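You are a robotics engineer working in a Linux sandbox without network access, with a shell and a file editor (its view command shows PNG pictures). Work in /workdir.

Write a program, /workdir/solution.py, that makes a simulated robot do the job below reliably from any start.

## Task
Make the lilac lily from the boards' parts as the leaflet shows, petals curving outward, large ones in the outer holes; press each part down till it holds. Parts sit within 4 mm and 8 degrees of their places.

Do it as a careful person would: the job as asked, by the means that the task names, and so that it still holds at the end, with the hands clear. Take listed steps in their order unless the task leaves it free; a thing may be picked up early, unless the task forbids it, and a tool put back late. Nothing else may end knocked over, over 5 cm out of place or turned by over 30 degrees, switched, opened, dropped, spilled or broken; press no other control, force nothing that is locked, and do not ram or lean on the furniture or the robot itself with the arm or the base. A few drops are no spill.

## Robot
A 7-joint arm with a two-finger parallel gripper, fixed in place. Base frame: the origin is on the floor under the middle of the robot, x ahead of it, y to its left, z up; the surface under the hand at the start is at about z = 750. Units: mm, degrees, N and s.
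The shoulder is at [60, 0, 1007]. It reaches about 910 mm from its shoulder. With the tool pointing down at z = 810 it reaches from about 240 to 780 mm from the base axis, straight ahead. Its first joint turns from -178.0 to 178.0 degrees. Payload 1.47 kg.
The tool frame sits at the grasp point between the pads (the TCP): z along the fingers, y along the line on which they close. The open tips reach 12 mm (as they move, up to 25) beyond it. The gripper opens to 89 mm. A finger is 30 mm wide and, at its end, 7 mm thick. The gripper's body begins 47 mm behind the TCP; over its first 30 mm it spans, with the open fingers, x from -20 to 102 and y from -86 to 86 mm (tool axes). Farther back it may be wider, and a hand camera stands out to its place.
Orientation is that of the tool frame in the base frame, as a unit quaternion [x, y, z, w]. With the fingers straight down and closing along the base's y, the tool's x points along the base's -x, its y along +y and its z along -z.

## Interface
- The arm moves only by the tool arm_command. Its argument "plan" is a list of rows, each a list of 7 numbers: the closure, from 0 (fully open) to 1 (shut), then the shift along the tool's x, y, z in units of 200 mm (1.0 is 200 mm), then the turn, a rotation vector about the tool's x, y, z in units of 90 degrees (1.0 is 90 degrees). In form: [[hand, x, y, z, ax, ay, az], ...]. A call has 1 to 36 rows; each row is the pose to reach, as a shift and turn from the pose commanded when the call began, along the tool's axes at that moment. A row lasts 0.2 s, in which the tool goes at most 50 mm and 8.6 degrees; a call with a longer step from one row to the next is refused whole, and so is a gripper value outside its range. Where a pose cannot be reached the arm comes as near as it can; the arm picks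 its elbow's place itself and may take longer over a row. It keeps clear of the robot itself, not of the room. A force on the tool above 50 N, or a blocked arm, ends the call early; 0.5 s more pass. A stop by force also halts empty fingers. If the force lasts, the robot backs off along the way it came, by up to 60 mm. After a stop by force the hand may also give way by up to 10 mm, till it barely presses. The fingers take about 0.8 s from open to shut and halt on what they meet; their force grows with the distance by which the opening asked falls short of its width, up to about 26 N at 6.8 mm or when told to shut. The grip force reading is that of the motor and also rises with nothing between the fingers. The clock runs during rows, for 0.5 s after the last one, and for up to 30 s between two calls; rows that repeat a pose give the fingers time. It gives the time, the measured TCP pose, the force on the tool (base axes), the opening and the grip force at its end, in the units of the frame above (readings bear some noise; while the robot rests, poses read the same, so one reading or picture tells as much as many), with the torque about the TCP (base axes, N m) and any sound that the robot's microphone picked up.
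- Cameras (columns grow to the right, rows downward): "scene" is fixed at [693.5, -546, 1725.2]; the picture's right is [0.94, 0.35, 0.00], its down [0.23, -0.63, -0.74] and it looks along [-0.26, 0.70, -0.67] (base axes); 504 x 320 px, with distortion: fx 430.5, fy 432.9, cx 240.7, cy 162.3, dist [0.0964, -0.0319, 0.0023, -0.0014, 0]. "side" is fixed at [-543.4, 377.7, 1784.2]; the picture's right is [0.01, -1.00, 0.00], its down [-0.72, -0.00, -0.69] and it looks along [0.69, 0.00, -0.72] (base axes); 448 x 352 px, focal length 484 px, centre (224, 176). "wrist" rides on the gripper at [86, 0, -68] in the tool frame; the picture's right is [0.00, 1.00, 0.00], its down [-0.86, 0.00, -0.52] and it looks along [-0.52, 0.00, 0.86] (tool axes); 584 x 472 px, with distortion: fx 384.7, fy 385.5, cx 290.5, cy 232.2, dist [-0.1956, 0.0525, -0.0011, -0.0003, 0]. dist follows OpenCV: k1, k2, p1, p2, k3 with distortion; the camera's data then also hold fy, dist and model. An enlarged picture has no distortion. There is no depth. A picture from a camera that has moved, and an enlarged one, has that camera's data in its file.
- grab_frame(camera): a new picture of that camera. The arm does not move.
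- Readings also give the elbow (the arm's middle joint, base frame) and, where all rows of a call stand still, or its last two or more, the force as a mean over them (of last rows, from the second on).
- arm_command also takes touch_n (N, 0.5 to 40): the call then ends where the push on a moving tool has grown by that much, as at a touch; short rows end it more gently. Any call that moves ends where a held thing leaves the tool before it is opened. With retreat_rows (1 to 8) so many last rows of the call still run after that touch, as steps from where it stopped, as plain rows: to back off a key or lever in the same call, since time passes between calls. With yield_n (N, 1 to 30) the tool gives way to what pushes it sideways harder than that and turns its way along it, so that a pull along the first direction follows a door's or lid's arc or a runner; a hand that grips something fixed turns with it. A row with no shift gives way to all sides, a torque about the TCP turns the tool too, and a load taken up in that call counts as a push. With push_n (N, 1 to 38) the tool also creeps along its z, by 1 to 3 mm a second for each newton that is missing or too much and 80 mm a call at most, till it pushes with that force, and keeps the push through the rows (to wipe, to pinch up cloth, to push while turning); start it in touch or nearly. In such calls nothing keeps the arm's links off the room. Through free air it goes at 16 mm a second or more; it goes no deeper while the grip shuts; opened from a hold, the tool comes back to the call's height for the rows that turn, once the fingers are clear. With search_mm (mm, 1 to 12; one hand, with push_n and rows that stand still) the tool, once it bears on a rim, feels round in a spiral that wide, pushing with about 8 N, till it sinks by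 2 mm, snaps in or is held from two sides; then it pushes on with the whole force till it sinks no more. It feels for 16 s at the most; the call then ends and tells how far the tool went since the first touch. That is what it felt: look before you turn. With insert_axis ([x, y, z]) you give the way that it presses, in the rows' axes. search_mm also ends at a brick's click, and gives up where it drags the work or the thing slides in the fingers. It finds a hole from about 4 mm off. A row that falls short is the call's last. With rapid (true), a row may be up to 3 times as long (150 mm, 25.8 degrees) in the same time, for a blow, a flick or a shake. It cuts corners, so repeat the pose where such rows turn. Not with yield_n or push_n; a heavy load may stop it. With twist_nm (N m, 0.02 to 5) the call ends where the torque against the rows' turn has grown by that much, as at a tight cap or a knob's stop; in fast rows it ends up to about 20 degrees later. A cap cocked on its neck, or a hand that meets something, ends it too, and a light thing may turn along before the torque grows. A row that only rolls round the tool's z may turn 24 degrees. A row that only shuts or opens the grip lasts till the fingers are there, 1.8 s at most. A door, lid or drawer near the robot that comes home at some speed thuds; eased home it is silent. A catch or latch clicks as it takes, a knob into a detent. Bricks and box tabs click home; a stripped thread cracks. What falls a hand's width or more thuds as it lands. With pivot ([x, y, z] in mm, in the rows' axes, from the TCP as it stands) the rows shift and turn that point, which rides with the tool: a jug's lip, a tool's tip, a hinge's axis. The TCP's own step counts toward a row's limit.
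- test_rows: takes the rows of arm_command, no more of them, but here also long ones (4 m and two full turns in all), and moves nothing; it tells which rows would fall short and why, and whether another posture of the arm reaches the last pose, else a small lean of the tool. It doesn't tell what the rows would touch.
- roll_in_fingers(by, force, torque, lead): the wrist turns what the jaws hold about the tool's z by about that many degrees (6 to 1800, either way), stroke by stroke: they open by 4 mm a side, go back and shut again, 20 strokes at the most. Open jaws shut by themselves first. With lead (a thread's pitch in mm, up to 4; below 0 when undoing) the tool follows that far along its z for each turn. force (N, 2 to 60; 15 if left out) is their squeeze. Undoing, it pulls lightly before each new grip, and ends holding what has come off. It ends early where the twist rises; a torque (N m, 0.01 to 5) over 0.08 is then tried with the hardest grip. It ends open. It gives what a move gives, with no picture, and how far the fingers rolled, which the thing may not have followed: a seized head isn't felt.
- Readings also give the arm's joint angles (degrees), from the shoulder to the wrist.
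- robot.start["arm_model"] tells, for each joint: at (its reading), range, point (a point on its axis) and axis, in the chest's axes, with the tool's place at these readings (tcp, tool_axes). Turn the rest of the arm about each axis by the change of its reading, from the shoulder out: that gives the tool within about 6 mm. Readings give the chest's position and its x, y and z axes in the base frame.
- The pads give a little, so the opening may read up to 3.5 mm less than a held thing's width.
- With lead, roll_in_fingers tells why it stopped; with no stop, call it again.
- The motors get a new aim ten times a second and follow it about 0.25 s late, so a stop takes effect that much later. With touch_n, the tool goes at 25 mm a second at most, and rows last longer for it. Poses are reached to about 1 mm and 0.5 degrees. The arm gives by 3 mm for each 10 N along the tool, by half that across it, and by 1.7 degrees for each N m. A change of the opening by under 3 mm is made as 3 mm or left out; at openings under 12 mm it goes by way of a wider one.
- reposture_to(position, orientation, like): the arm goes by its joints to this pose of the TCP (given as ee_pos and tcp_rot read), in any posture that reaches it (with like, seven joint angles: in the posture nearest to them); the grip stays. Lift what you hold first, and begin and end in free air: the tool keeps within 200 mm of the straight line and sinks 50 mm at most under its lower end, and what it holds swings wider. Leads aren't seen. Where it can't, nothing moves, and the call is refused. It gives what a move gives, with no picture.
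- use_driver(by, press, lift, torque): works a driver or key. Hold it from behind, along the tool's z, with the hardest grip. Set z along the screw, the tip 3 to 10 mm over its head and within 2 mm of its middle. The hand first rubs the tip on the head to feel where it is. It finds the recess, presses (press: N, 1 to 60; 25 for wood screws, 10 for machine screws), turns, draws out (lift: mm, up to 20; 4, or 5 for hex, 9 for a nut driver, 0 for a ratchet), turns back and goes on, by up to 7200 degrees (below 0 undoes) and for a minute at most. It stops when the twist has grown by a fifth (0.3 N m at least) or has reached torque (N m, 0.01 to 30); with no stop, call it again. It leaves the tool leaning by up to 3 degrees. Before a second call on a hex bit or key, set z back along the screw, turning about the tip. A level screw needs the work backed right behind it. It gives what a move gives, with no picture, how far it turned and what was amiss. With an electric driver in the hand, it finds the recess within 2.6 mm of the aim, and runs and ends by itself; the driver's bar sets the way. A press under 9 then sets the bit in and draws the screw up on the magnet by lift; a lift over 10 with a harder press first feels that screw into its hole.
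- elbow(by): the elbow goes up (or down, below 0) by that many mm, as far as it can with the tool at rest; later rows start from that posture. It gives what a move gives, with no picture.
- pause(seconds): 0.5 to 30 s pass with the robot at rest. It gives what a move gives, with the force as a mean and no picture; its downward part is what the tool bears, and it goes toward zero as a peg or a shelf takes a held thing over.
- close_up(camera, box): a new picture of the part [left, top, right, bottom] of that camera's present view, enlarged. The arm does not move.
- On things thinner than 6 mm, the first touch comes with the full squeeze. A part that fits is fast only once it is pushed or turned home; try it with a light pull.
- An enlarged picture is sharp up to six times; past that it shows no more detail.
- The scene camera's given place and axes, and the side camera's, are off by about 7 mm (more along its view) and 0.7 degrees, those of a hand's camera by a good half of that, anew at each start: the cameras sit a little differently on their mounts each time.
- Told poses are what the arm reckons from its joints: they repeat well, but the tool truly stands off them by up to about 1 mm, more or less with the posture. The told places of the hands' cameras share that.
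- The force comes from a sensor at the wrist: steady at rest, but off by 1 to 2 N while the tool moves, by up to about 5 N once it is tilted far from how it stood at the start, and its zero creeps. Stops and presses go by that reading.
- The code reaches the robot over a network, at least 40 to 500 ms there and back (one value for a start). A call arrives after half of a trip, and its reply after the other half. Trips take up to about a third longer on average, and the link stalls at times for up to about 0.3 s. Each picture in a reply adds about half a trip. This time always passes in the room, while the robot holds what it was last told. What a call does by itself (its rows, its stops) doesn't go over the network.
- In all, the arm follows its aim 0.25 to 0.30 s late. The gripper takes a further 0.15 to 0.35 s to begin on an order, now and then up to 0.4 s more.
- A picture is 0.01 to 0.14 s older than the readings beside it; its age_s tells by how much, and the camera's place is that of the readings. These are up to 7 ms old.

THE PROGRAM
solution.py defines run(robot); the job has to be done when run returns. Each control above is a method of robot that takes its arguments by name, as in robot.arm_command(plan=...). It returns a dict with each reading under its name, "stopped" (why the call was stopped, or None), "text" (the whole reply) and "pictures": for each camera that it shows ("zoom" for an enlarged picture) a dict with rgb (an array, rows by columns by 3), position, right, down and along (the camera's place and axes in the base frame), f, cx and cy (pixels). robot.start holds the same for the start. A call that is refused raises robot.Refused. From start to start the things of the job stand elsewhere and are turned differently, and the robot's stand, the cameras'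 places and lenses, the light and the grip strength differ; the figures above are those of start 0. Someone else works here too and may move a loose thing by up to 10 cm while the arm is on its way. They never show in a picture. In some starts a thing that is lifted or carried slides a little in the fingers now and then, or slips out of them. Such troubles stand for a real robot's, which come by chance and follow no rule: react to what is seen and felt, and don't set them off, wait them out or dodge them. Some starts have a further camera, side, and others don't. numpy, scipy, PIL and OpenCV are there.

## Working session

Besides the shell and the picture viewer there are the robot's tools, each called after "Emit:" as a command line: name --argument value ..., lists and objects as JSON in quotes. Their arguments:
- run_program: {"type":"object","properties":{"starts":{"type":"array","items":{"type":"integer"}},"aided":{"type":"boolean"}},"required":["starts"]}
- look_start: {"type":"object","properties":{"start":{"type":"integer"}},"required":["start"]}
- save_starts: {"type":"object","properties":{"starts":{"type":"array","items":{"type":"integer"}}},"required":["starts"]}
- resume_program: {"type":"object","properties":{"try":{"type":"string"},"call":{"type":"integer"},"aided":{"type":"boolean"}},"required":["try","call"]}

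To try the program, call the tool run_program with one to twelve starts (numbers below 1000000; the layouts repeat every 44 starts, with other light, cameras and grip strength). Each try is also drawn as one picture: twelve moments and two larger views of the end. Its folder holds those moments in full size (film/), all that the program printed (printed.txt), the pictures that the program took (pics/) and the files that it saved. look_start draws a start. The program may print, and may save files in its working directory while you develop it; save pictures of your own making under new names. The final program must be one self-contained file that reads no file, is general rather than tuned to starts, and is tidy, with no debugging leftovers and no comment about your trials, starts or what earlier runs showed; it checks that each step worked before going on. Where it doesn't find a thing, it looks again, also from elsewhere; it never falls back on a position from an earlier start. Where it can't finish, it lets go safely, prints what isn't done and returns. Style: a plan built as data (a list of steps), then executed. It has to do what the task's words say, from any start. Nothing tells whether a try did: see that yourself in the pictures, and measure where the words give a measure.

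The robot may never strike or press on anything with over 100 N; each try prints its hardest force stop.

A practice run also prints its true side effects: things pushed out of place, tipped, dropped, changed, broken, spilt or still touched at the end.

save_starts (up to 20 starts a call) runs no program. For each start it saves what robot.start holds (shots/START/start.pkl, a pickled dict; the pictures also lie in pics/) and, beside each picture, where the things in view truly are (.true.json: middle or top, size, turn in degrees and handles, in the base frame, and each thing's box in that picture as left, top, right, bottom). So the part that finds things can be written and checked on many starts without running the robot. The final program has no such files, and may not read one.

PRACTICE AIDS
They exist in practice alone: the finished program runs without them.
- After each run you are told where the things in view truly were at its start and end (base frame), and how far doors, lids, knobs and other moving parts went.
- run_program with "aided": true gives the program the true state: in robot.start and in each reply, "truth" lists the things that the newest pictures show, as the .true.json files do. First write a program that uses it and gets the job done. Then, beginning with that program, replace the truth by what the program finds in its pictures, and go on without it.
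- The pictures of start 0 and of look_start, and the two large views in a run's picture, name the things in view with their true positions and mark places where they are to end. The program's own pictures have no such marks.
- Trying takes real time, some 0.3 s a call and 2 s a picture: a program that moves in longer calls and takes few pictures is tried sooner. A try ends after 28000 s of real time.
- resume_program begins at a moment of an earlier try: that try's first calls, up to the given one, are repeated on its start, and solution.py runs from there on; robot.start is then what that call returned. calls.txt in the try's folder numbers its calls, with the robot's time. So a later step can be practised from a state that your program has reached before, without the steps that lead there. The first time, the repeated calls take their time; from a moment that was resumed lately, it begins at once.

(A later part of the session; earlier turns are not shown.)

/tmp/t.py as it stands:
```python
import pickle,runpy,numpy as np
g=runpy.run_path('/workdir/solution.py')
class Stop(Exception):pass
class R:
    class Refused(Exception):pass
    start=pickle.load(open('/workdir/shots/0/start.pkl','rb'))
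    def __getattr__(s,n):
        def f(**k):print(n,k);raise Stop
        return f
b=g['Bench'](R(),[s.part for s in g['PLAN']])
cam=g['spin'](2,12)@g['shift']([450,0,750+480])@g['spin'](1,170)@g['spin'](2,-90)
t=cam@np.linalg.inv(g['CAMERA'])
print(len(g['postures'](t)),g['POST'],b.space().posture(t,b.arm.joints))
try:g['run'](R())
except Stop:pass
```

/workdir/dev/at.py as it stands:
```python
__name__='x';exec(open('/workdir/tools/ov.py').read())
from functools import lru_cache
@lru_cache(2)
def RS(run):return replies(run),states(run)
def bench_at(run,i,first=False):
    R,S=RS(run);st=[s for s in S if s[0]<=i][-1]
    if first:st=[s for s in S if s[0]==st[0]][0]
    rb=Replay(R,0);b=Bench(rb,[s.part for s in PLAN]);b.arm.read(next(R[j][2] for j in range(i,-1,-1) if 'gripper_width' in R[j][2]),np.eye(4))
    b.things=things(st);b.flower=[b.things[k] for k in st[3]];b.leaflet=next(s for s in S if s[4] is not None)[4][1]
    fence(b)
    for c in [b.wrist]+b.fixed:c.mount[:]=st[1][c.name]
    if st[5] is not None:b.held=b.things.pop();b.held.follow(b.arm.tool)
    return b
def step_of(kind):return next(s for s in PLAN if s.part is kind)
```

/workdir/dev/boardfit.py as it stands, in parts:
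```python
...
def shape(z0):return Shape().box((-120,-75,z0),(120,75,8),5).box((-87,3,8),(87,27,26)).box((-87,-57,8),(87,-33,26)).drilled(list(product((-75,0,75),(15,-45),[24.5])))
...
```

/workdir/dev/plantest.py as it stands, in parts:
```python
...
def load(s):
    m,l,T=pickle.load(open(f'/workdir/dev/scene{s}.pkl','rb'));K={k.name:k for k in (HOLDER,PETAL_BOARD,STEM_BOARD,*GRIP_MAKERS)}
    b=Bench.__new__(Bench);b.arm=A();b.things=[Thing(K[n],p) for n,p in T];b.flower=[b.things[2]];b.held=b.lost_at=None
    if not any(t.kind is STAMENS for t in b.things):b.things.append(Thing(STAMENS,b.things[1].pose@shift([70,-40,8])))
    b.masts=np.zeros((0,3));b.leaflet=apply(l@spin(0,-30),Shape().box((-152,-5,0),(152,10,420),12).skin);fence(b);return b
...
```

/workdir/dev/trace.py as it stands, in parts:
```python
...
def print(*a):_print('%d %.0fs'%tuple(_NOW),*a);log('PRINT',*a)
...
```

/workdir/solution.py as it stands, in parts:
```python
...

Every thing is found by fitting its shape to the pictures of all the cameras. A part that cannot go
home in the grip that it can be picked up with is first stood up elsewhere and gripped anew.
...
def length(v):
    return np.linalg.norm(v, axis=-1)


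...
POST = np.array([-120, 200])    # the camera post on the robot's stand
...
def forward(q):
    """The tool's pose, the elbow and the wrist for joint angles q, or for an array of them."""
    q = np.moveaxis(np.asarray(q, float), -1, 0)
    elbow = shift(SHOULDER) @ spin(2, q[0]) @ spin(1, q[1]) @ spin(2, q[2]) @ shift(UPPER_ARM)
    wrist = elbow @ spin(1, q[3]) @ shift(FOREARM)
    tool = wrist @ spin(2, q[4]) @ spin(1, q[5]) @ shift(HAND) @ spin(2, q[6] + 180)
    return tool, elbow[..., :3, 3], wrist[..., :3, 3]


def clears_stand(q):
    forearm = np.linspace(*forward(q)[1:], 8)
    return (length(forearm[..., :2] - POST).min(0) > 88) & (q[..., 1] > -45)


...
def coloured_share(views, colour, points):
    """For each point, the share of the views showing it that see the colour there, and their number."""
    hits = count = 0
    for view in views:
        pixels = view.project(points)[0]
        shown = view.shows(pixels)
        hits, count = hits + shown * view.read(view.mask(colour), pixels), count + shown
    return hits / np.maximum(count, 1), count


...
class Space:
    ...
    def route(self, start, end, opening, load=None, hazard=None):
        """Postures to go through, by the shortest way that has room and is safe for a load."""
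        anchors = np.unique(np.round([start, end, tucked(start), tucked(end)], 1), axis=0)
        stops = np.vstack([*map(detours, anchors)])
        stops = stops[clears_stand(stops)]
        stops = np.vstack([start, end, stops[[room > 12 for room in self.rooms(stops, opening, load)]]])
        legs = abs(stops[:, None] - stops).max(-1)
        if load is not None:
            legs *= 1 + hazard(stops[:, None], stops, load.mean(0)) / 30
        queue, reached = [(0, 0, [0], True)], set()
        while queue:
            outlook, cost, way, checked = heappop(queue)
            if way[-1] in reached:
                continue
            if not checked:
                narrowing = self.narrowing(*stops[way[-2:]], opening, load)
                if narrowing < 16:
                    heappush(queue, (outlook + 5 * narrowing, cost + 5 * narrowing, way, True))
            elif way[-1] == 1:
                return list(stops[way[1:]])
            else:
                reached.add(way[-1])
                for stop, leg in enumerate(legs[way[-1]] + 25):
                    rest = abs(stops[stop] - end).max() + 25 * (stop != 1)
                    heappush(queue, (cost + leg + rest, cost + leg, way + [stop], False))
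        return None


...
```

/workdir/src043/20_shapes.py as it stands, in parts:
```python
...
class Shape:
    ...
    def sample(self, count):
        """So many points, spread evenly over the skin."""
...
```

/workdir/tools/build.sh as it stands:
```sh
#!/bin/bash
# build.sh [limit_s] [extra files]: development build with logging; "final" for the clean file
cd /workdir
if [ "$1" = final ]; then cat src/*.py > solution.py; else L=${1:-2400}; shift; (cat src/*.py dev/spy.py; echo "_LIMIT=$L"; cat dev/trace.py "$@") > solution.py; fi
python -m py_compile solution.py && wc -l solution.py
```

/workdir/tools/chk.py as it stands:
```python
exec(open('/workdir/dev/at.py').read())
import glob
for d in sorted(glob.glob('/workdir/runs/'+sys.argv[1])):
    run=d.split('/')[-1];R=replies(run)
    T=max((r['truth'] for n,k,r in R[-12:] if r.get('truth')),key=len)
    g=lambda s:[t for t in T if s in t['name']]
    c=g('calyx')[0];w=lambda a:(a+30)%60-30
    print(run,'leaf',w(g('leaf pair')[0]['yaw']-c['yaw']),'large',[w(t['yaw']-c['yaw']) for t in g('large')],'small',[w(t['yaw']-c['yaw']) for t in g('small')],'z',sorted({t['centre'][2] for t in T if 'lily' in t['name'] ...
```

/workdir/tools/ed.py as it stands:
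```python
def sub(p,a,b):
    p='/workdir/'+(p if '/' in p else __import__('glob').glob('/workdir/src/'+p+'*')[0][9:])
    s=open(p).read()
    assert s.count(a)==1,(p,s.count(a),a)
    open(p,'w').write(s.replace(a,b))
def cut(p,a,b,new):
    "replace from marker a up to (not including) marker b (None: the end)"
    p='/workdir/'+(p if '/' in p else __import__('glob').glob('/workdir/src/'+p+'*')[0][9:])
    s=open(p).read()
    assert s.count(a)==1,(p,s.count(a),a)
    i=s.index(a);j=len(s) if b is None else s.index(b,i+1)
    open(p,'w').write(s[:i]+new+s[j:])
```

```bash
cd /workdir && python /tmp/t.py 2>&1 | head -3; cat >> /tmp/t.py <<'E'
E
sed -i 's/^try:g\[.run.\](R())/q=b.space().posture(t,b.arm.joints);print(b.arm.joints,b.space().route(b.arm.joints,q,88.8));print(b.travel(q))\ntry:pass/' /tmp/t.py; python /tmp/t.py 2>&1 | tail; grep -n "def reaches" -A8 solution.py; grep -n "def travel" -A30 solution.py | tail -16
```

```text
0 [-120  200] None
Traceback (most recent call last):
  File "/tmp/t.py", line 14, in <module>
  File "/workdir/solution.py", line 112, in forward
    q = np.moveaxis(np.asarray(q, float), -1, 0)
numpy.exceptions.AxisError: source: axis -1 is out of bounds for array of dimension 0
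1197:    def reaches(self, q):
1198-        """Tries to go to a posture; tells whether the arm is there."""
1199-        try:
1200-            return q is not None and self.travel(q)
1201-        except Setback:
1202-            return False
1203-
1204-    def open_wide(self):
1205-        """Takes empty fingers out of the camera's view as far as there is room."""
1188-            way = space.route(arm.joints, q, arm.opening, load, self.hazard)
1189-            if way or room(arm.tool) > 15:
1190-                break
1191-            arm.move(max((shift(40 * unit(step)) @ arm.aim for step in (
1192-                -arm.aim[:3, 2], Z, Z + X, Z - X, Z + Y, Z - Y)), key=room), 5, touch_n=5)
1193-        if way and not all(arm.swing(posture) for posture in way):
1194-            raise Setback("the arm was stopped on its way")
1195-        return bool(way)
1196-
1197-    def reaches(self, q):
1198-        """Tries to go to a posture; tells whether the arm is there."""
1199-        try:
1200-            return q is not None and self.travel(q)
1201-        except Setback:
1202-            return False
1203-
```

```bash
cd /workdir && grep -m4 swing runs/042_start225/log.txt | cut -c1-120; sed -n 117,152p solution.py
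```

```text
   1    3.2   . swing [ 51.9 -47.2   2.  147.5  -5.5  39.   10.7] dq 120 dt 3.2 off 2 
   3    5.1   . swing [ 14.3 -52.1   0.2 150.2  -1.9  40.7   3.3] dq 37 dt 1.9 off 1 
   5    7.1   . swing [-24.7 -51.1  -1.6 149.6   2.7  40.5  -5.8] dq 40 dt 2.0 off 1 
   7   11.5   . swing [ 2.5 32.  -2.8 62.3  2.3 86.2 60.2] dq 87 dt 4.4 off 0 


def clears_stand(q):
    forearm = np.linspace(*forward(q)[1:], 8)
    return (length(forearm[..., :2] - POST).min(0) > 88) & (q[..., 1] > -45)


def postures(tool):
    """Joint angles that reach a pose, sampled over the last joint."""
    q7 = np.arange(-164.0, 165, 2)
    hand = tool @ spin(2, -180 - q7)
    reach = tool[:3, 3] - hand[:, :3, :3] @ HAND - SHOULDER
    bend = (length(reach) ** 2 - UPPER_ARM @ UPPER_ARM - FOREARM @ FOREARM) / (
        2 * length(UPPER_ARM) * length(FOREARM))
    q7, hand, reach, bend = (a[abs(bend) < 1] for a in (q7, hand, reach, bend))
    if not len(q7):
        return np.zeros((0, 7))
    q4 = np.degrees(np.arccos(bend)) + between(UPPER_ARM, FOREARM)
    in_forearm = spin(1, -q4)[:, :3, :3] @ UPPER_ARM + FOREARM
    in_hand = np.einsum("nji,nj->ni", hand[:, :3, :3], reach)
    cosine = in_forearm[:, 2] / np.hypot(in_hand[:, 0], in_hand[:, 2])
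    found = []
    for wrist_side in (1, -1):
        q6 = wrap(np.degrees(wrist_side * np.arccos(cosine.clip(-1, 1))
                             - np.arctan2(in_hand[:, 0], in_hand[:, 2])))
        q5 = wrap(heading(in_forearm)
                  - heading(np.einsum("nij,nj->ni", spin(1, q6)[:, :3, :3], in_hand)))
        upper = hand @ spin(1, -q6) @ spin(2, -q5) @ spin(1, -q4)
        for side in (1, -1):
            q1, q2 = heading(side * upper[:, :3, 2]), side * between(upper[:, :3, 2], Z)
            q3 = heading(side * upper[:, 2, :2] * [-1, 1])
            found.append(np.c_[q1, q2, q3, q4, q5, q6, q7][abs(cosine) < 1])
    q = np.vstack(found)
    q = q[((q > JOINT_LOW) & (q < JOINT_HIGH)).all(1) & (q[:, 5] > 8)]
    return q[clears_stand(q)]
```

```bash
cd /workdir && PYTHONPATH=tools python - <<'E'
from ed import *
sub('10','''def clears_stand(q):
    forearm = np.linspace(*forward(q)[1:], 8)
    return (length(forearm[..., :2] - POST).min(0) > 88) & (q[..., 1] > -45)
''','''def clears_post(q):
    forearm = np.linspace(*forward(q)[1:], 8)
    return length(forearm[..., :2] - POST).min(0) > 88
''')
sub('10','q[clears_stand(q)]','q[clears_post(q)]')
sub('40','clears_stand(stops)','clears_post(stops)')
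sub('30','''    hits = count = 0
''','''    hits = count = np.zeros(points.shape[:-1])
''')
E
tools/build.sh final
cat > dev/smoke.py <<'E'
# kinematic fake robot with blank pictures: the program must look about, give up tidily and return
import pickle,runpy,numpy as np,sys,glob,collections
from scipy.spatial.transform import Rotation
g=runpy.run_path('/workdir/solution.py')
class R:
    class Refused(Exception):pass
    def __init__(s,f):s.start=pickle.load(open(f,'rb'));s.now=dict(s.start,stopped=None);s.n=collections.Counter()
    def at(s,q):
        t=g['forward'](q)[0];s.now=dict(s.now,**{'joint angles':list(q),'ee_pos':t[:3,3],'tcp_rot':Rotation.from_matrix(t[:3,:3]).as_quat()});return s.now
    def reposture_to(s,like,**k):s.n['swing']+=1;return s.at(np.array(like))
    def arm_command(s,plan,**k):
        s.n['rows']+=1;q=np.array(s.now['joint angles']);e=g['track'](q,g['forward'](q)[0]@g['twist'](np.array(plan[-1][1:])*[200,200,200,90,90,90]))
        s.now=dict(s.now,gripper_width=88.8*(1-plan[-1][0]));return s.at(q if e is None else e)
    def close_up(s,camera,box):
        s.n['pic']+=1;p=dict(s.start['pictures'][camera]);p['rgb']=np.full_like(p['rgb'],90);return dict(s.now,pictures={'zoom':p})
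for f in sorted(glob.glob('/workdir/shots/*/start.pkl'))[::int(sys.argv[1]) if len(sys.argv)>1 else 30]:
    r=R(f);g['run'](r);print(f[15:-10],dict(r.n))
E
timeout 560 python dev/smoke.py 12 2>&1 | cut -c1-100 | grep -v "^Not done\|^the boards"; timeout 100 python dev/smoke.py 200
```

```text
2149 solution.py
0 {'swing': 15, 'pic': 14}
109 {'swing': 15, 'pic': 14}
132 {'swing': 15, 'pic': 14}
141 {'swing': 13, 'pic': 12}
152 {'swing': 15, 'pic': 14}
176 {'swing': 15, 'pic': 14}
186 {'swing': 14, 'pic': 13, 'rows': 1}
197 {'swing': 15, 'pic': 14}
278 {'swing': 15, 'pic': 14}
45 {'swing': 15, 'pic': 14}
88005 {'swing': 15, 'pic': 14}
98 {'swing': 15, 'pic': 14}
the boards, the holder and the leaflet were not all found
Not done: stem, leaf pair, calyx, large petal, large petal, large petal, small petal, small petal, small petal, stamen bunch
0 {'swing': 15, 'pic': 14}
```

```bash
cd /workdir && tools/build.sh 3000; rm -rf src043; cp -r src src044
```

```text
2239 solution.py
```

Emit:
run_program --starts '[30,31]' --aided true

```text
start 30: the program ran to its end; ended at 878 s after 776 calls; force stops 0; side effects: none; picture: runs/044_start30/film.png
truly, at the start (base frame, mm): iron stem holder middle [467.0, -109.0, 775.0], turned -60.0 degrees; green leaf pair middle [360.0, -283.0, 770.0], turned 105.0 degrees; large lily petal middle [453.0, 269.0, 760.0], turned 179.0 degrees; large lily petal middle [429.0, 113.0, 765.0], turned 23.0 degrees; large lily petal middle [506.0, 62.0, 757.0], turned 108.0 degrees; small lily petal middle [289.0, 142.0, 768.0], turned -19.0 degrees; small lily petal middle [369.0, 246.0, 757.0], turned -22.0 degrees; small lily petal middle [307.0, 214.0, 757.0], turned 138.0 degrees; taped lily stem middle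 [417.0, -272.0, 828.0], turned -91.0 degrees; green lily calyx middle [357.0, -521.0, 769.0], turned -84.0 degrees; white lily stamen bunch middle [342.0, -428.0, 811.0], turned -91.0 degrees; petal board middle [385.0, 140.0, 763.0], turned -90.0 degrees; green floral tape roll middle [560.0, 395.0, 756.0], turned -90.0 degrees; lily leaflet middle [700.0, 13.0, 926.0], turned -89.0 degrees; pink pipe cleaner flower middle [658.0, 230.0, 769.0], turned -84.0 degrees; spare glue stick middle [525.0, 520.0, 753.0], turned -86.0 degrees
truly, at the end (base frame, mm): iron stem holder middle [467.0, -109.0, 775.0], turned -60.0 degrees; green leaf pair middle [467.0, -108.0, 857.0], turned 164.0 degrees; large lily petal middle [434.0, -74.0, 955.0], turned 44.0 degrees; large lily petal middle [453.0, -155.0, 955.0], turned 163.0 degrees; large lily petal middle [515.0, -97.0, 955.0], turned -75.0 degrees; small lily petal middle [486.0, -128.0, 961.0], turned -135.0 degrees; small lily petal middle [476.0, -83.0, 961.0], turned -19.0 degrees; small lily petal middle [441.0, -116.0, 961.0], turned 108.0 degrees; taped lily stem middle [467.0, -109.0, 840.0], turned -88.0 degrees; green lily calyx middle [467.0, -109.0, 915.0], turned -76.0 degrees; white lily stamen bunch middle [467.0, -109.0, 970.0], turned -77.0 degrees; lily leaflet middle [700.0, 13.0, 926.0], turned -89.0 degrees
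truly, parts that move: glue gun trigger turns from 0 (shut) to 22 (open) degrees: -0 at the start, -0 to -0 on the way, -0 at the end
87 118s leaf pair: it is not in the fingers
774 878s The lily is complete.

start 31: the program ran to its end; ended at 785 s after 734 calls; force stops 0; side effects: none; picture: runs/044_start31/film.png
truly, at the start (base frame, mm): iron stem holder middle [558.0, 378.0, 775.0], turned 134.0 degrees; green leaf pair middle [654.0, 55.0, 762.0], turned 48.0 degrees; large lily petal middle [248.0, 503.0, 789.0], turned 30.0 degrees; large lily petal middle [405.0, 539.0, 757.0], turned 108.0 degrees; large lily petal middle [432.0, 413.0, 757.0], turned 5.0 degrees; small lily petal middle [162.0, 499.0, 757.0], turned 139.0 degrees; small lily petal middle [247.0, 627.0, 754.0], turned -47.0 degrees; small lily petal middle [263.0, 389.0, 762.0], turned -113.0 degrees; taped lily stem middle [636.0, 214.0, 828.0], turned -31.0 degrees; green lily calyx middle [569.0, 160.0, 777.0], turned 127.0 degrees; white lily stamen bunch middle [733.0, 71.0, 811.0], turned -31.0 degrees; petal board middle [279.0, 477.0, 763.0], turned -45.0 degrees
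truly, at the end (base frame, mm): iron stem holder middle [558.0, 378.0, 775.0], turned 134.0 degrees; green leaf pair middle [559.0, 378.0, 857.0], turned 59.0 degrees; large lily petal middle [600.0, 352.0, 955.0], turned -122.0 degrees; large lily petal middle [516.0, 355.0, 955.0], turned 118.0 degrees; large lily petal middle [560.0, 427.0, 955.0], turned -2.0 degrees; small lily petal middle [535.0, 393.0, 961.0], turned 58.0 degrees; small lily petal middle [582.0, 391.0, 961.0], turned -61.0 degrees; small lily petal middle [557.0, 351.0, 961.0], turned 177.0 degrees; taped lily stem middle [558.0, 378.0, 840.0], turned -33.0 degrees; green lily calyx middle [558.0, 378.0, 915.0], turned 118.0 degrees; white lily stamen bunch middle [558.0, 378.0, 970.0], turned 16.0 degrees; stem board middle [693.0, 141.0, 768.0], turned -31.0 degrees
truly, parts that move: glue gun trigger turns from 0 (shut) to 22 (open) degrees: -0 at the start, -0 to -0 on the way, -0 at the end
732 785s The lily is complete.
```

Emit:
run_program --starts '[32,33,34,35,36,37,38,39,40,41]' --aided true

```text
start 32: the program ran to its end; ended at 1190 s after 867 calls; force stops 0; side effects: none; picture: runs/045_start32/film.png
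truly, at the start (base frame, mm): iron stem holder middle [435.0, -246.0, 775.0], turned -35.0 degrees; green leaf pair middle [475.0, -480.0, 763.0], turned 149.0 degrees; large lily petal middle [406.0, 150.0, 761.0], turned -52.0 degrees; large lily petal middle [415.0, 76.0, 760.0], turned 132.0 degrees; large lily petal middle [253.0, 117.0, 760.0], turned -115.0 degrees; small lily petal middle [258.0, 178.0, 753.0], turned 179.0 degrees; small lily petal middle [348.0, -135.0, 755.0], turned 106.0 degrees; small lily petal middle [410.0, -43.0, 761.0], turned -135.0 degrees; taped lily stem middle [417.0, -404.0, 828.0], turned -89.0 degrees; green lily calyx middle [288.0, -305.0, 769.0], turned 19.0 degrees; white lily stamen bunch middle [345.0, -561.0, 811.0], turned -89.0 degrees; petal board middle [335.0, -4.0, 763.0], turned -78.0 degrees; lily leaflet middle [727.0, -103.0, 926.0], turned -92.0 degrees; pink pipe cleaner flower middle [608.0, 130.0, 769.0], turned -84.0 degrees; green floral tape roll middle [510.0, 295.0, 756.0], turned -90.0 degrees; yellow pipe cleaner flower middle [604.0, 231.0, 769.0], turned -86.0 degrees
truly, at the end (base frame, mm): iron stem holder middle [435.0, -246.0, 775.0], turned -35.0 degrees; green leaf pair middle [435.0, -246.0, 857.0], turned 143.0 degrees; large lily petal middle [407.0, -286.0, 955.0], turned 145.0 degrees; large lily petal middle [484.0, -250.0, 955.0], turned -95.0 degrees; large lily petal middle [415.0, -202.0, 955.0], turned 25.0 degrees; small lily petal middle [408.0, -243.0, 961.0], turned 84.0 degrees; small lily petal middle [451.0, -224.0, 961.0], turned -35.0 degrees; small lily petal middle [447.0, -271.0, 961.0], turned -156.0 degrees; taped lily stem middle [435.0, -246.0, 840.0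], turned -87.0 degrees; green lily calyx middle [435.0, -246.0, 915.0], turned 24.0 degrees; white lily stamen bunch middle [435.0, -246.0, 970.0], turned -130.0 degrees; lily leaflet middle [727.0, -103.0, 926.0], turned -92.0 degrees; stem board middle [385.0, -490.0, 768.0], turned -89.0 degrees
truly, parts that move: glue gun trigger turns from 0 (shut) to 22 (open) degrees: -0 at the start, -0 to -0 on the way, -0 at the end
867 1189s The lily is complete.

start 33: the program ran to its end; ended at 875 s after 753 calls; force stops 0; side effects: none; picture: runs/045_start33/film.png
truly, at the start (base frame, mm): iron stem holder middle [477.0, -137.0, 775.0], turned 63.0 degrees; green leaf pair middle [334.0, -585.0, 762.0], turned 167.0 degrees; large lily petal middle [433.0, 256.0, 757.0], turned 94.0 degrees; large lily petal middle [479.0, 9.0, 757.0], turned -7.0 degrees; large lily petal middle [449.0, 185.0, 760.0], turned -41.0 degrees; small lily petal middle [315.0, 158.0, 757.0], turned 162.0 degrees; small lily petal middle [312.0, -128.0, 753.0], turned -168.0 degrees; small lily petal middle [332.0, 85.0, 766.0], turned 109.0 degrees; taped lily stem middle [461.0, -284.0, 828.0], turned -88.0 degrees; green lily calyx middle [503.0, -441.0, 777.0], turned 47.0 degrees; white lily stamen bunch middle [392.0, -443.0, 811.0], turned -88.0 degrees; lily leaflet middle [706.0, -62.0, 926.0], turned -86.0 degrees; petal board middle [386.0, 103.0, 763.0], turned -90.0 degrees; stem board middle [430.0, -372.0, 768.0], turned -88.0 degrees
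truly, at the end (base frame, mm): iron stem holder middle [477.0, -137.0, 775.0], turned 63.0 degrees; green leaf pair middle [477.0, -137.0, 857.0], turned 166.0 degrees; large lily petal middle [524.0, -124.0, 955.0], turned -74.0 degrees; large lily petal middle [442.0, -103.0, 955.0], turned 46.0 degrees; large lily petal middle [466.0, -184.0, 955.0], turned 166.0 degrees; small lily petal middle [452.0, -145.0, 961.0], turned 108.0 degrees; small lily petal middle [497.0, -156.0, 961.0], turned -135.0 degrees; small lily petal middle [484.0, -111.0, 961.0], turned -13.0 degrees; taped lily stem middle [477.0, -137.0, 840.0], turned -89.0 degrees; green lily calyx middle [477.0, -137.0, 915.0], turned 46.0 degrees; white lily stamen bunch middle [477.0, -137.0, 970.0], turned -89.0 degrees; lily leaflet middle [706.0, -62.0, 926.0], turned -86.0 degrees; petal board middle [387.0, 101.0, 763.0], turned -90.0 degrees
751 875s The lily is complete.

start 34: the program ran to its end; ended at 1382 s after 896 calls; force stops 0; side effects: none; picture: runs/045_start34/film.png
truly, at the start (base frame, mm): iron stem holder middle [501.0, -4.0, 775.0], turned 46.0 degrees; green leaf pair middle [517.0, -301.0, 770.0], turned 173.0 degrees; large lily petal middle [466.0, 387.0, 762.0], turned -175.0 degrees; large lily petal middle [513.0, 165.0, 757.0], turned -10.0 degrees; large lily petal middle [344.0, 149.0, 759.0], turned -145.0 degrees; small lily petal middle [305.0, 235.0, 753.0], turned 178.0 degrees; small lily petal middle [308.0, 344.0, 756.0], turned -168.0 degrees; small lily petal middle [360.0, 365.0, 757.0], turned -59.0 degrees; taped lily stem middle [482.0, -194.0, 828.0], turned -92.0 degrees; green lily calyx middle [332.0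, -205.0, 769.0], turned 117.0 degrees; white lily stamen bunch middle [403.0, -348.0, 811.0], turned -92.0 degrees; stem board middle [445.0, -279.0, 768.0], turned -92.0 degrees; petal board middle [385.0, 240.0, 763.0], turned -90.0 degrees; lily leaflet middle [741.0, 94.0, 926.0], turned -89.0 degrees
truly, at the end (base frame, mm): iron stem holder middle [502.0, -4.0, 775.0], turned 46.0 degrees; green leaf pair middle [501.0, -3.0, 857.0], turned -159.0 degrees; large lily petal middle [484.0, 42.0, 955.0], turned 22.0 degrees; large lily petal middle [550.0, -11.0, 955.0], turned -99.0 degrees; large lily petal middle [471.0, -41.0, 955.0], turned 140.0 degrees; small lily petal middle [511.0, -29.0, 961.0], turned -161.0 degrees; small lily petal middle [518.0, 18.0, 961.0], turned -38.0 degrees; small lily petal middle [475.0, 1.0, 961.0], turned 80.0 degrees; taped lily stem middle [502.0, -4.0, 840.0], turned -91.0 degrees; green lily calyx middle [502.0, -4.0, 915.0], turned 141.0 degrees; white lily stamen bunch middle [502.0, -4.0, 970.0], turned -117.0 degrees; lily leaflet middle [741.0, 94.0, 926.0], turned -89.0 degrees
truly, parts that move: glue gun trigger turns from 0 (shut) to 22 (open) degrees: -0 at the start, -0 to -0 on the way, -0 at the end
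173 268s large petal: it was not where it had been seen
206 319s large petal: it did not find the hole
301 459s large petal: it did not find the hole
469 727s small petal: it did not find the hole
485 762s small petal: it did not find the hole
701 1085s small petal: it is not in the fingers
733 1134s small petal: it did not find the hole
893 1382s The lily is complete.

start 35: the program ran to its end; ended at 1071 s after 697 calls; force stops 0; side effects: none; picture: runs/045_start35/film.png
truly, at the start (base frame, mm): iron stem holder middle [554.0, 250.0, 775.0], turned 167.0 degrees; green leaf pair middle [741.0, 128.0, 770.0], turned 44.0 degrees; large lily petal middle [295.0, 458.0, 796.0], turned -45.0 degrees; large lily petal middle [348.0, 405.0, 796.0], turned -45.0 degrees; large lily petal middle [407.0, 269.0, 781.0], turned -56.0 degrees; small lily petal middle [291.0, 265.0, 753.0], turned -118.0 degrees; small lily petal middle [274.0, 521.0, 754.0], turned -40.0 degrees; small lily petal middle [219.0, 324.0, 757.0], turned 0.0 degrees; taped lily stem middle [674.0, 146.0, 828.0], turned -37.0 degrees; green lily calyx middle [555.0, 64.0, 769.0], turned -39.0 degrees; white lily stamen bunch middle [754.0, -7.0, 811.0], turned -37.0 degrees; petal board middle [315.0, 371.0, 763.0], turned -45.0 degrees
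truly, at the end (base frame, mm): iron stem holder middle [554.0, 251.0, 775.0], turned 167.0 degrees; green leaf pair middle [554.0, 251.0, 857.0], turned 33.0 degrees; large lily petal middle [580.0, 209.0, 955.0], turned -148.0 degrees; large lily petal middle [575.0, 294.0, 955.0], turned -26.0 degrees; large lily petal middle [505.0, 248.0, 955.0], turned 92.0 degrees; small lily petal middle [539.0, 273.0, 961.0], turned 33.0 degrees; small lily petal middle [541.0, 227.0, 961.0], turned 152.0 degrees; small lily petal middle [581.0, 252.0, 961.0], turned -88.0 degrees; taped lily stem middle [554.0, 251.0, 840.0], turned -30.0 degrees; green lily calyx middle [554.0, 251.0, 915.0], turned -27.0 degrees; white lily stamen bunch middle [554.0, 251.0, 970.0], turned -27.0 degrees; petal board middle [307.0, 371.0, 763.0], turned -44.0 degrees; lily leaflet middle [652.0, 517.0, 926.0], turned -44.0 degrees
truly, parts that move: glue gun switch turns from -12 (shut) to 12 (open) degrees: 12 at the start, 12 to 12 on the way, 12 at the end
187 297s large petal: it was not where it had been seen
694 1071s The lily is complete.

start 36: the program ran to its end; ended at 730 s after 690 calls; force stops 0; side effects: none; picture: runs/045_start36/film.png
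truly, at the start (base frame, mm): iron stem holder middle [539.0, -149.0, 775.0], turned -128.0 degrees; green leaf pair middle [457.0, -445.0, 770.0], turned -93.0 degrees; large lily petal middle [428.0, 275.0, 757.0], turned 125.0 degrees; large lily petal middle [559.0, 47.0, 757.0], turned 15.0 degrees; large lily petal middle [429.0, 0.0, 760.0], turned 2.0 degrees; small lily petal middle [314.0, 48.0, 758.0], turned 162.0 degrees; small lily petal middle [306.0, 227.0, 753.0], turned 81.0 degrees; small lily petal middle [300.0, -79.0, 753.0], turned -36.0 degrees; taped lily stem middle [468.0, -308.0, 828.0], turned -87.0 degrees; green lily calyx middle [356.0, -573.0, 769.0], turned -68.0 degrees; white lily stamen bunch middle [403.0, -468.0, 811.0], turned -87.0 degrees; petal board middle [385.0, 90.0, 763.0], turned -90.0 degrees
truly, at the end (base frame, mm): iron stem holder middle [539.0, -149.0, 775.0], turned -128.0 degrees; green leaf pair middle [539.0, -148.0, 857.0], turned -32.0 degrees; large lily petal middle [588.0, -149.0, 955.0], turned -91.0 degrees; large lily petal middle [514.0, -190.0, 955.0], turned 149.0 degrees; large lily petal middle [516.0, -106.0, 955.0], turned 29.0 degrees; small lily petal middle [512.0, -148.0, 961.0], turned 90.0 degrees; small lily petal middle [553.0, -125.0, 961.0], turned -30.0 degrees; small lily petal middle [552.0, -173.0, 961.0], turned -153.0 degrees; taped lily stem middle [539.0, -149.0, 840.0], turned -93.0 degrees; green lily calyx middle [539.0, -149.0, 915.0], turned -92.0 degrees; white lily stamen bunch middle [539.0, -149.0, 970.0], turned -76.0 degrees; stem board middle [439.0, -396.0, 768.0], turned -87.0 degrees; lily leaflet middle [787.0, -41.0, 926.0], turned -89.0 degrees
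truly, parts that move: glue gun trigger turns from 0 (shut) to 22 (open) degrees: -0 at the start, -0 to -0 on the way, -0 at the end
685 730s The lily is complete.

start 37: the program ran to its end; ended at 832 s after 723 calls; force stops 0; side effects: none; picture: runs/045_start37/film.png
truly, at the start (base frame, mm): iron stem holder middle [539.0, 45.0, 775.0], turned -65.0 degrees; green leaf pair middle [622.0, -213.0, 770.0], turned -131.0 degrees; large lily petal middle [547.0, 360.0, 760.0], turned 44.0 degrees; large lily petal middle [393.0, 477.0, 757.0], turned -65.0 degrees; large lily petal middle [606.0, 254.0, 777.0], turned -1.0 degrees; small lily petal middle [397.0, 368.0, 753.0], turned 168.0 degrees; small lily petal middle [412.0, 271.0, 759.0], turned -135.0 degrees; small lily petal middle [395.0, 182.0, 753.0], turned -154.0 degrees; taped lily stem middle [622.0, -132.0, 828.0], turned -98.0 degrees; green lily calyx middle [432.0, -356.0, 769.0], turned 99.0 degrees; white lily stamen bunch middle [526.0, -276.0, 811.0], turned -98.0 degrees; petal board middle [485.0, 290.0, 763.0], turned -90.0 degrees; stem board middle [576.0, -212.0, 768.0], turned -98.0 degrees
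truly, at the end (base frame, mm): iron stem holder middle [539.0, 45.0, 775.0], turned -65.0 degrees; green leaf pair middle [539.0, 46.0, 857.0], turned -135.0 degrees; large lily petal middle [552.0, 92.0, 955.0], turned -15.0 degrees; large lily petal middle [492.0, 34.0, 955.0], turned 103.0 degrees; large lily petal middle [573.0, 10.0, 955.0], turned -136.0 degrees; small lily petal middle [520.0, 65.0, 961.0], turned 45.0 degrees; small lily petal middle [532.0, 19.0, 961.0], turned 164.0 degrees; small lily petal middle [565.0, 52.0, 961.0], turned -76.0 degrees; taped lily stem middle [539.0, 45.0, 840.0], turned -84.0 degrees; green lily calyx middle [539.0, 45.0, 915.0], turned 105.0 degrees; white lily stamen bunch middle [539.0, 45.0, 970.0], turned -73.0 degrees; lily leaflet middle [836.0, 149.0, 926.0], turned -96.0 degrees; stem board middle [576.0, -212.0, 768.0], turned -98.0 degrees
720 832s The lily is complete.

start 38: the program ran to its end; ended at 1009 s after 720 calls; force stops 0; side effects: none; picture: runs/045_start38/film.png
truly, at the start (base frame, mm): iron stem holder middle [419.0, 416.0, 775.0], turned 74.0 degrees; green leaf pair middle [556.0, 165.0, 770.0], turned 46.0 degrees; large lily petal middle [150.0, 637.0, 761.0], turned 45.0 degrees; large lily petal middle [203.0, 376.0, 757.0], turned -104.0 degrees; large lily petal middle [89.0, 476.0, 759.0], turned -99.0 degrees; small lily petal middle [22.0, 598.0, 753.0], turned 147.0 degrees; small lily petal middle [236.0, 537.0, 761.0], turned -117.0 degrees; small lily petal middle [50.0, 496.0, 757.0], turned 71.0 degrees; taped lily stem middle [509.0, 225.0, 828.0], turned -21.0 degrees; green lily calyx middle [439.0, 179.0, 769.0], turned -147.0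 degrees; white lily stamen bunch middle [629.0, 101.0, 811.0], turned -21.0 degrees; petal board middle [159.0, 521.0, 763.0], turned -38.0 degrees; lily leaflet middle [530.0, 655.0, 926.0], turned -47.0 degrees; stem board middle [578.0, 163.0, 768.0], turned -21.0 degrees
truly, at the end (base frame, mm): iron stem holder middle [419.0, 416.0, 775.0], turned 74.0 degrees; green leaf pair middle [420.0, 416.0, 857.0], turned 45.0 degrees; large lily petal middle [454.0, 381.0, 955.0], turned -135.0 degrees; large lily petal middle [433.0, 463.0, 955.0], turned -16.0 degrees; large lily petal middle [372.0, 403.0, 955.0], turned 106.0 degrees; small lily petal middle [400.0, 435.0, 961.0], turned 46.0 degrees; small lily petal middle [445.0, 423.0, 961.0], turned -73.0 degrees; small lily petal middle [412.0, 390.0, 961.0], turned 164.0 degrees; taped lily stem middle [419.0, 416.0, 840.0], turned -10.0 degrees; green lily calyx middle [419.0, 416.0, 915.0], turned 105.0 degrees; white lily stamen bunch middle [419.0, 416.0, 970.0], turned 33.0 degrees; stem board middle [578.0, 163.0, 768.0], turned -20.0 degrees
truly, parts that move: glue gun trigger turns from 0 (shut) to 22 (open) degrees: -0 at the start, -0 to -0 on the way, -0 at the end; glue gun switch turns from -12 (shut) to 12 (open) degrees: 12 at the start, 12 to 12 on the way, 12 at the end
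718 1009s The lily is complete.

start 39: the program ran to its end; ended at 840 s after 757 calls; force stops 0; side effects: none; picture: runs/045_start39/film.png
truly, at the start (base frame, mm): iron stem holder middle [531.0, -185.0, 775.0], turned 81.0 degrees; green leaf pair middle [517.0, -556.0, 762.0], turned 11.0 degrees; large lily petal middle [290.0, 126.0, 761.0], turned 143.0 degrees; large lily petal middle [388.0, -206.0, 757.0], turned -126.0 degrees; large lily petal middle [448.0, -23.0, 759.0], turned -70.0 degrees; small lily petal middle [467.0, 67.0, 761.0], turned -15.0 degrees; small lily petal middle [348.0, 185.0, 773.0], turned -153.0 degrees; small lily petal middle [329.0, 1.0, 763.0], turned -69.0 degrees; taped lily stem middle [406.0, -407.0, 828.0], turned -73.0 degrees; green lily calyx middle [522.0, -301.0, 769.0], turned -128.0 degrees; white lily stamen bunch middle [383.0, -578.0, 811.0], turned -73.0 degrees; stem board middle [400.0, -499.0, 768.0], turned -73.0 degrees
truly, at the end (base frame, mm): iron stem holder middle [531.0, -185.0, 775.0], turned 81.0 degrees; green leaf pair middle [531.0, -185.0, 857.0], turned -14.0 degrees; large lily petal middle [566.0, -219.0, 955.0], turned -135.0 degrees; large lily petal middle [484.0, -198.0, 955.0], turned 106.0 degrees; large lily petal middle [543.0, -137.0, 955.0], turned -14.0 degrees; small lily petal middle [557.0, -177.0, 961.0], turned -74.0 degrees; small lily petal middle [524.0, -211.0, 961.0], turned 165.0 degrees; small lily petal middle [511.0, -166.0, 961.0], turned 46.0 degrees; taped lily stem middle [531.0, -185.0, 840.0], turned -70.0 degrees; green lily calyx middle [531.0, -185.0, 915.0], turned -134.0 degrees; white lily stamen bunch middle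 [531.0, -185.0, 970.0], turned -69.0 degrees; lily leaflet middle [761.0, -87.0, 926.0], turned -91.0 degrees; petal board middle [398.0, 55.0, 763.0], turned -89.0 degrees
truly, parts that move: glue gun switch turns from -12 (shut) to 12 (open) degrees: 12 at the start, 12 to 12 on the way, 12 at the end
415 459s small petal: it is not in the fingers
754 840s The lily is complete.

start 40: the program ran to its end; ended at 1052 s after 730 calls; force stops 0; side effects: none; picture: runs/045_start40/film.png
truly, at the start (base frame, mm): iron stem holder middle [511.0, 335.0, 775.0], turned -42.0 degrees; green leaf pair middle [451.0, 166.0, 762.0], turned -46.0 degrees; large lily petal middle [202.0, 490.0, 765.0], turned 30.0 degrees; large lily petal middle [285.0, 429.0, 760.0], turned 146.0 degrees; large lily petal middle [313.0, 396.0, 760.0], turned 172.0 degrees; small lily petal middle [116.0, 379.0, 757.0], turned 162.0 degrees; small lily petal middle [39.0, 509.0, 753.0], turned 48.0 degrees; small lily petal middle [201.0, 297.0, 760.0], turned -36.0 degrees; taped lily stem middle [572.0, 138.0, 828.0], turned -63.0 degrees; green lily calyx middle [733.0, 84.0, 769.0], turned -177.0 degrees; white lily stamen bunch middle [578.0, -34.0, 811.0], turned -63.0 degrees; petal board middle [201.0, 408.0, 763.0], turned -64.0 degrees
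truly, at the end (base frame, mm): iron stem holder middle [512.0, 335.0, 775.0], turned -42.0 degrees; green leaf pair middle [512.0, 334.0, 857.0], turned -51.0 degrees; large lily petal middle [549.0, 366.0, 955.0], turned -51.0 degrees; large lily petal middle [466.0, 352.0, 955.0], turned 70.0 degrees; large lily petal middle [520.0, 287.0, 955.0], turned -169.0 degrees; small lily petal middle [537.0, 325.0, 961.0], turned -111.0 degrees; small lily petal middle [507.0, 362.0, 961.0], turned 9.0 degrees; small lily petal middle [491.0, 318.0, 961.0], turned 130.0 degrees; taped lily stem middle [512.0, 335.0, 840.0], turned -58.0 degrees; green lily calyx middle [512.0, 335.0, 915.0], turned -171.0 degrees; white lily stamen bunch middle [512.0, 335.0, 970.0], turned -84.0 degrees; lily leaflet middle [568.0, 568.0, 926.0], turned -45.0 degrees; petal board middle [201.0, 402.0, 763.0], turned -63.0 degrees
728 1051s The lily is complete.

start 41: the program ran to its end; ended at 751 s after 715 calls; force stops 0; side effects: none; picture: runs/045_start41/film.png
truly, at the start (base frame, mm): iron stem holder middle [521.0, 318.0, 775.0], turned -22.0 degrees; green leaf pair middle [810.0, -8.0, 762.0], turned 65.0 degrees; large lily petal middle [417.0, 434.0, 757.0], turned 32.0 degrees; large lily petal middle [175.0, 566.0, 757.0], turned 140.0 degrees; large lily petal middle [240.0, 292.0, 759.0], turned -1.0 degrees; small lily petal middle [180.0, 487.0, 757.0], turned -25.0 degrees; small lily petal middle [343.0, 253.0, 753.0], turned -25.0 degrees; small lily petal middle [303.0, 314.0, 769.0], turned 160.0 degrees; taped lily stem middle [598.0, 143.0, 828.0], turned -52.0 degrees; green lily calyx middle [662.0, 220.0, 769.0],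 turned -106.0 degrees; white lily stamen bunch middle [636.0, -26.0, 811.0], turned -52.0 degrees; stem board middle [624.0, 54.0, 768.0], turned -52.0 degrees; petal board middle [279.0, 407.0, 763.0], turned -45.0 degrees
truly, at the end (base frame, mm): iron stem holder middle [521.0, 318.0, 775.0], turned -22.0 degrees; green leaf pair middle [520.0, 318.0, 857.0], turned 61.0 degrees; large lily petal middle [479.0, 293.0, 955.0], turned 121.0 degrees; large lily petal middle [520.0, 367.0, 955.0], turned 0.0 degrees; large lily petal middle [564.0, 296.0, 955.0], turned -117.0 degrees; small lily petal middle [544.0, 333.0, 961.0], turned -58.0 degrees; small lily petal middle [522.0, 291.0, 961.0], turned -179.0 degrees; small lily petal middle [497.0, 331.0, 961.0], turned 62.0 degrees; taped lily stem middle [521.0, 318.0, 840.0], turned -58.0 degrees; green lily calyx middle [521.0, 318.0, 915.0], turned -119.0 degrees; white lily stamen bunch middle [521.0, 318.0, 970.0], turned -24.0 degrees; petal board middle [281.0, 405.0, 763.0], turned -45.0 degrees; lily leaflet middle [627.0, 552.0, 926.0], turned -44.0 degrees
truly, parts that move: glue gun trigger turns from 0 (shut) to 22 (open) degrees: -0 at the start, -0 to -0 on the way, -0 at the end
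713 751s The lily is complete.
```

```bash
cd /workdir; (python tools/chk.py '044*'; python tools/chk.py '045*') | sed 's/ z \[840.0, 857.0, 915.0, 926.0, 955.0, 961.0, 970.0\]/ z ok/; s/\.0//g' | cut -c1-120; python tools/lg.py 045_start34 186 215 | grep -v recognise | cut -c1-140 | head -32;  python tools/lg.py 045_start34 456 490 | grep -v recognise | cut -c1-140 | head -44
```

```text
044_start30 leaf 0 large [0, -1, 1] small [1, -3, 4] z ok tilt 0 stamen -1
044_start31 leaf 1 large [0, 0, 0] small [0, 1, -1] z ok tilt 0 stamen 18
045_start32 leaf -1 large [1, 1, 1] small [0, 1, 0] z ok tilt 0 stamen 26
045_start33 leaf 0 large [0, 0, 0] small [2, -1, 1] z ok tilt 0 stamen -15
045_start34 leaf 0 large [1, 0, -1] small [-2, 1, -1] z ok tilt 0 stamen -18
045_start35 leaf 0 large [-1, 1, -1] small [0, -1, -1] z ok tilt 0 stamen 0
045_start36 leaf 0 large [1, 1, 1] small [2, 2, -1] z ok tilt 0 stamen 16
045_start37 leaf 0 large [0, -2, -1] small [0, -1, -1] z ok tilt 0 stamen 2
045_start38 leaf 0 large [0, -1, 1] small [1, 2, -1] z ok tilt 0 stamen -12
045_start39 leaf 0 large [-1, 0, 0] small [0, -1, 0] z ok tilt 0 stamen 5
045_start40 leaf 0 large [0, 1, 2] small [0, 0, 1] z ok tilt 0 stamen 27
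045_start41 leaf 0 large [0, -1, 2] small [1, 0, 1] z ok tilt 0 stamen -25
187 in_hand 0.86 sc 0.49 large err[0.1 1.3 0.9] tilt 81/82 yaw -144/-140
189 < find_again holder err[-0.2 0.6 -0.4] tilt 0/0 yaw -3/46
189 ! refused reposture_to it found no way there; nothing moved [66.2 5.1 6.5 116.9 -58.4 77.9 -86.5] from [45.1 16.7 0.7 128.5 -6.3 10.3 7.
192 > line_up board [-75 -45 9.5] final=False up [0 0 100] yaw 80
195 in_hand 0.79 sc 0.48 large err[-1.1 2.1 1.3] tilt 19/18 yaw -10/-10
195 fit confirm 0.39 [1.4 0 0.6 0 0 -1.1] board err[-2.5 -7.2 0.6] tilt 0/0 yaw -91/-90
198 < find_again board err[-0.4 0.7 0.2] tilt 0/0 yaw -90/-90
200 r10 {touch_n: 3} [331 335.3 831.2] F [0.6 -0.6 0.9] w 5.20 25.80 TOUCH
200 < lower False h 18.0
201 r6 {push_n: 7.0} [331.2 334.6 829.1] F [-0.4 -2.1 5.5] w 5.20 26.60
202 r1 [331.3 334.8 829.3] F [0.3 -1.6 4.7] w 4.90 26.20
205 in_hand 0.79 sc 0.48 large err[-1.9 0.7 -0.4] tilt 18/20 yaw -9/-10
205 fit confirm 0.81 [0.3 0 -0.1 0 0 -0.1] board err[-0.1 -0.3 0.1] tilt 0/0 yaw -90/-90
206 PRINT large: it did not find the hole
208 < find_again holder err[-0.2 0.6 -0.4] tilt 0/0 yaw -3/46
211 > line_up stem board [-85 35 19] final=False up [0 0 100] yaw -20
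214 in_hand 0.78 sc 0.48 large err[1.5 0.2 1.1] tilt 20/19 yaw -111/-112
214 fit confirm 0.94 [0.2 -0.3 0 0 0 0.2] stem board err[0.3 -0.6 0.1] tilt 0/0 yaw -92/-92
458 > line_up board [-75 15 9.5] final=False up [0 0 100] yaw 80
461 in_hand 0.67 sc 0.48 small err[-4.6 2.3 2.5] tilt 14/14 yaw -13/-14
461 < check_hold [-4.2 0.9 0.9 -3.2 3.9 8.1]
461 fit confirm 0.93 [0 -0.3 0 0 0 -0.1] board err[-0.6 0.1 0.5] tilt 0/0 yaw -88/-88
463 r10 {touch_n: 3} [385.7 325.8 841] F [0.6 0.2 1.1] w 3.80 25.60 TOUCH
463 < lower False h 18.4
464 r6 {push_n: 6.9} [385.7 325.8 840.3] F [0 -0.9 7] w 3.80 25.80
468 in_hand 0.68 sc 0.48 small err[-3.4 1.1 2.8] tilt 13/15 yaw -9/-9
468 < check_hold [-4.9 0.8 1.1 -3.1 3.5 8.2]
468 fit confirm 0.94 [0 0 -0.2 0 0 -0.1] board err[-0.5 0 0.3] tilt 0/0 yaw -88/-88
469 PRINT small: it did not find the hole
471 < find_again holder err[-0.3 0.5 -0.2] tilt 0/0 yaw -3/46
472 > line_up board [-75 15 9.5] final=False up [0 0 100] yaw 80
475 in_hand 0.63 sc 0.48 small err[-3.3 1 1.5] tilt 14/15 yaw -8/-9
475 < check_hold [-4.3 0.8 2.2 -3.6 2.8 8.6]
475 fit confirm 0.96 [0.1 0 0 0 0 -0] board err[-0.5 0 0.3] tilt 0/0 yaw -89/-88
477 r10 {touch_n: 3} [385 326 841.6] F [0.4 0.4 1.2] w 3.80 26.00 TOUCH
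477 < lower False h 18.7
478 r6 {push_n: 7.0} [384.8 326.6 840.9] F [-0.3 -0.8 6.5] w 3.80 26.00
479 r1 [385.1 326.3 841.1] F [0.3 0.3 3.7] w 3.80 26.00
480 r6 {push_n: 7.0, search_mm: 4} [383.9 321.9 839] F [2.5 0 6.9] w 3.80 25.60
481 r1 [383.6 322 839.5] F [2 0.3 4.1] w 3.80 25.70
484 in_hand 0.70 sc 0.48 small err[-1.7 0.7 1.7] tilt 15/16 yaw -10/-10
484 < check_hold [-3.8 0.9 2.2 -3.5 -0.8 10]
484 fit confirm 0.82 [1.3 -2.9 0.4 0 0 -1] board err[-1.2 0.9 0.7] tilt 0/0 yaw -90/-89
485 PRINT small: it did not find the hole
487 < find_again holder err[-0.3 0.5 -0.2] tilt 0/0 yaw -3/46
488 > line_up board [-75 15 9.5] final=False up [0 0 100] yaw 80
```

```bash
cd /workdir; ls view | head -40 | tr '\n' ' '
```

```text
a.png b.png m.png m2.png 
```

```bash
cd /workdir && diff -r src src044 && tools/build.sh final && timeout 100 python dev/smoke.py 200 | tail -1; python -c "
import random;r=random.Random(46);L=r.sample(range(42),10);print([l+44*r.randrange(100,20000) for l in L],L)"
```

```text
2149 solution.py
0 {'swing': 15, 'pic': 14}
[103800, 465897, 82898, 48921, 199622, 795446, 430221, 765301, 479727, 138337] [4, 25, 2, 37, 38, 14, 33, 9, 39, 1]
```

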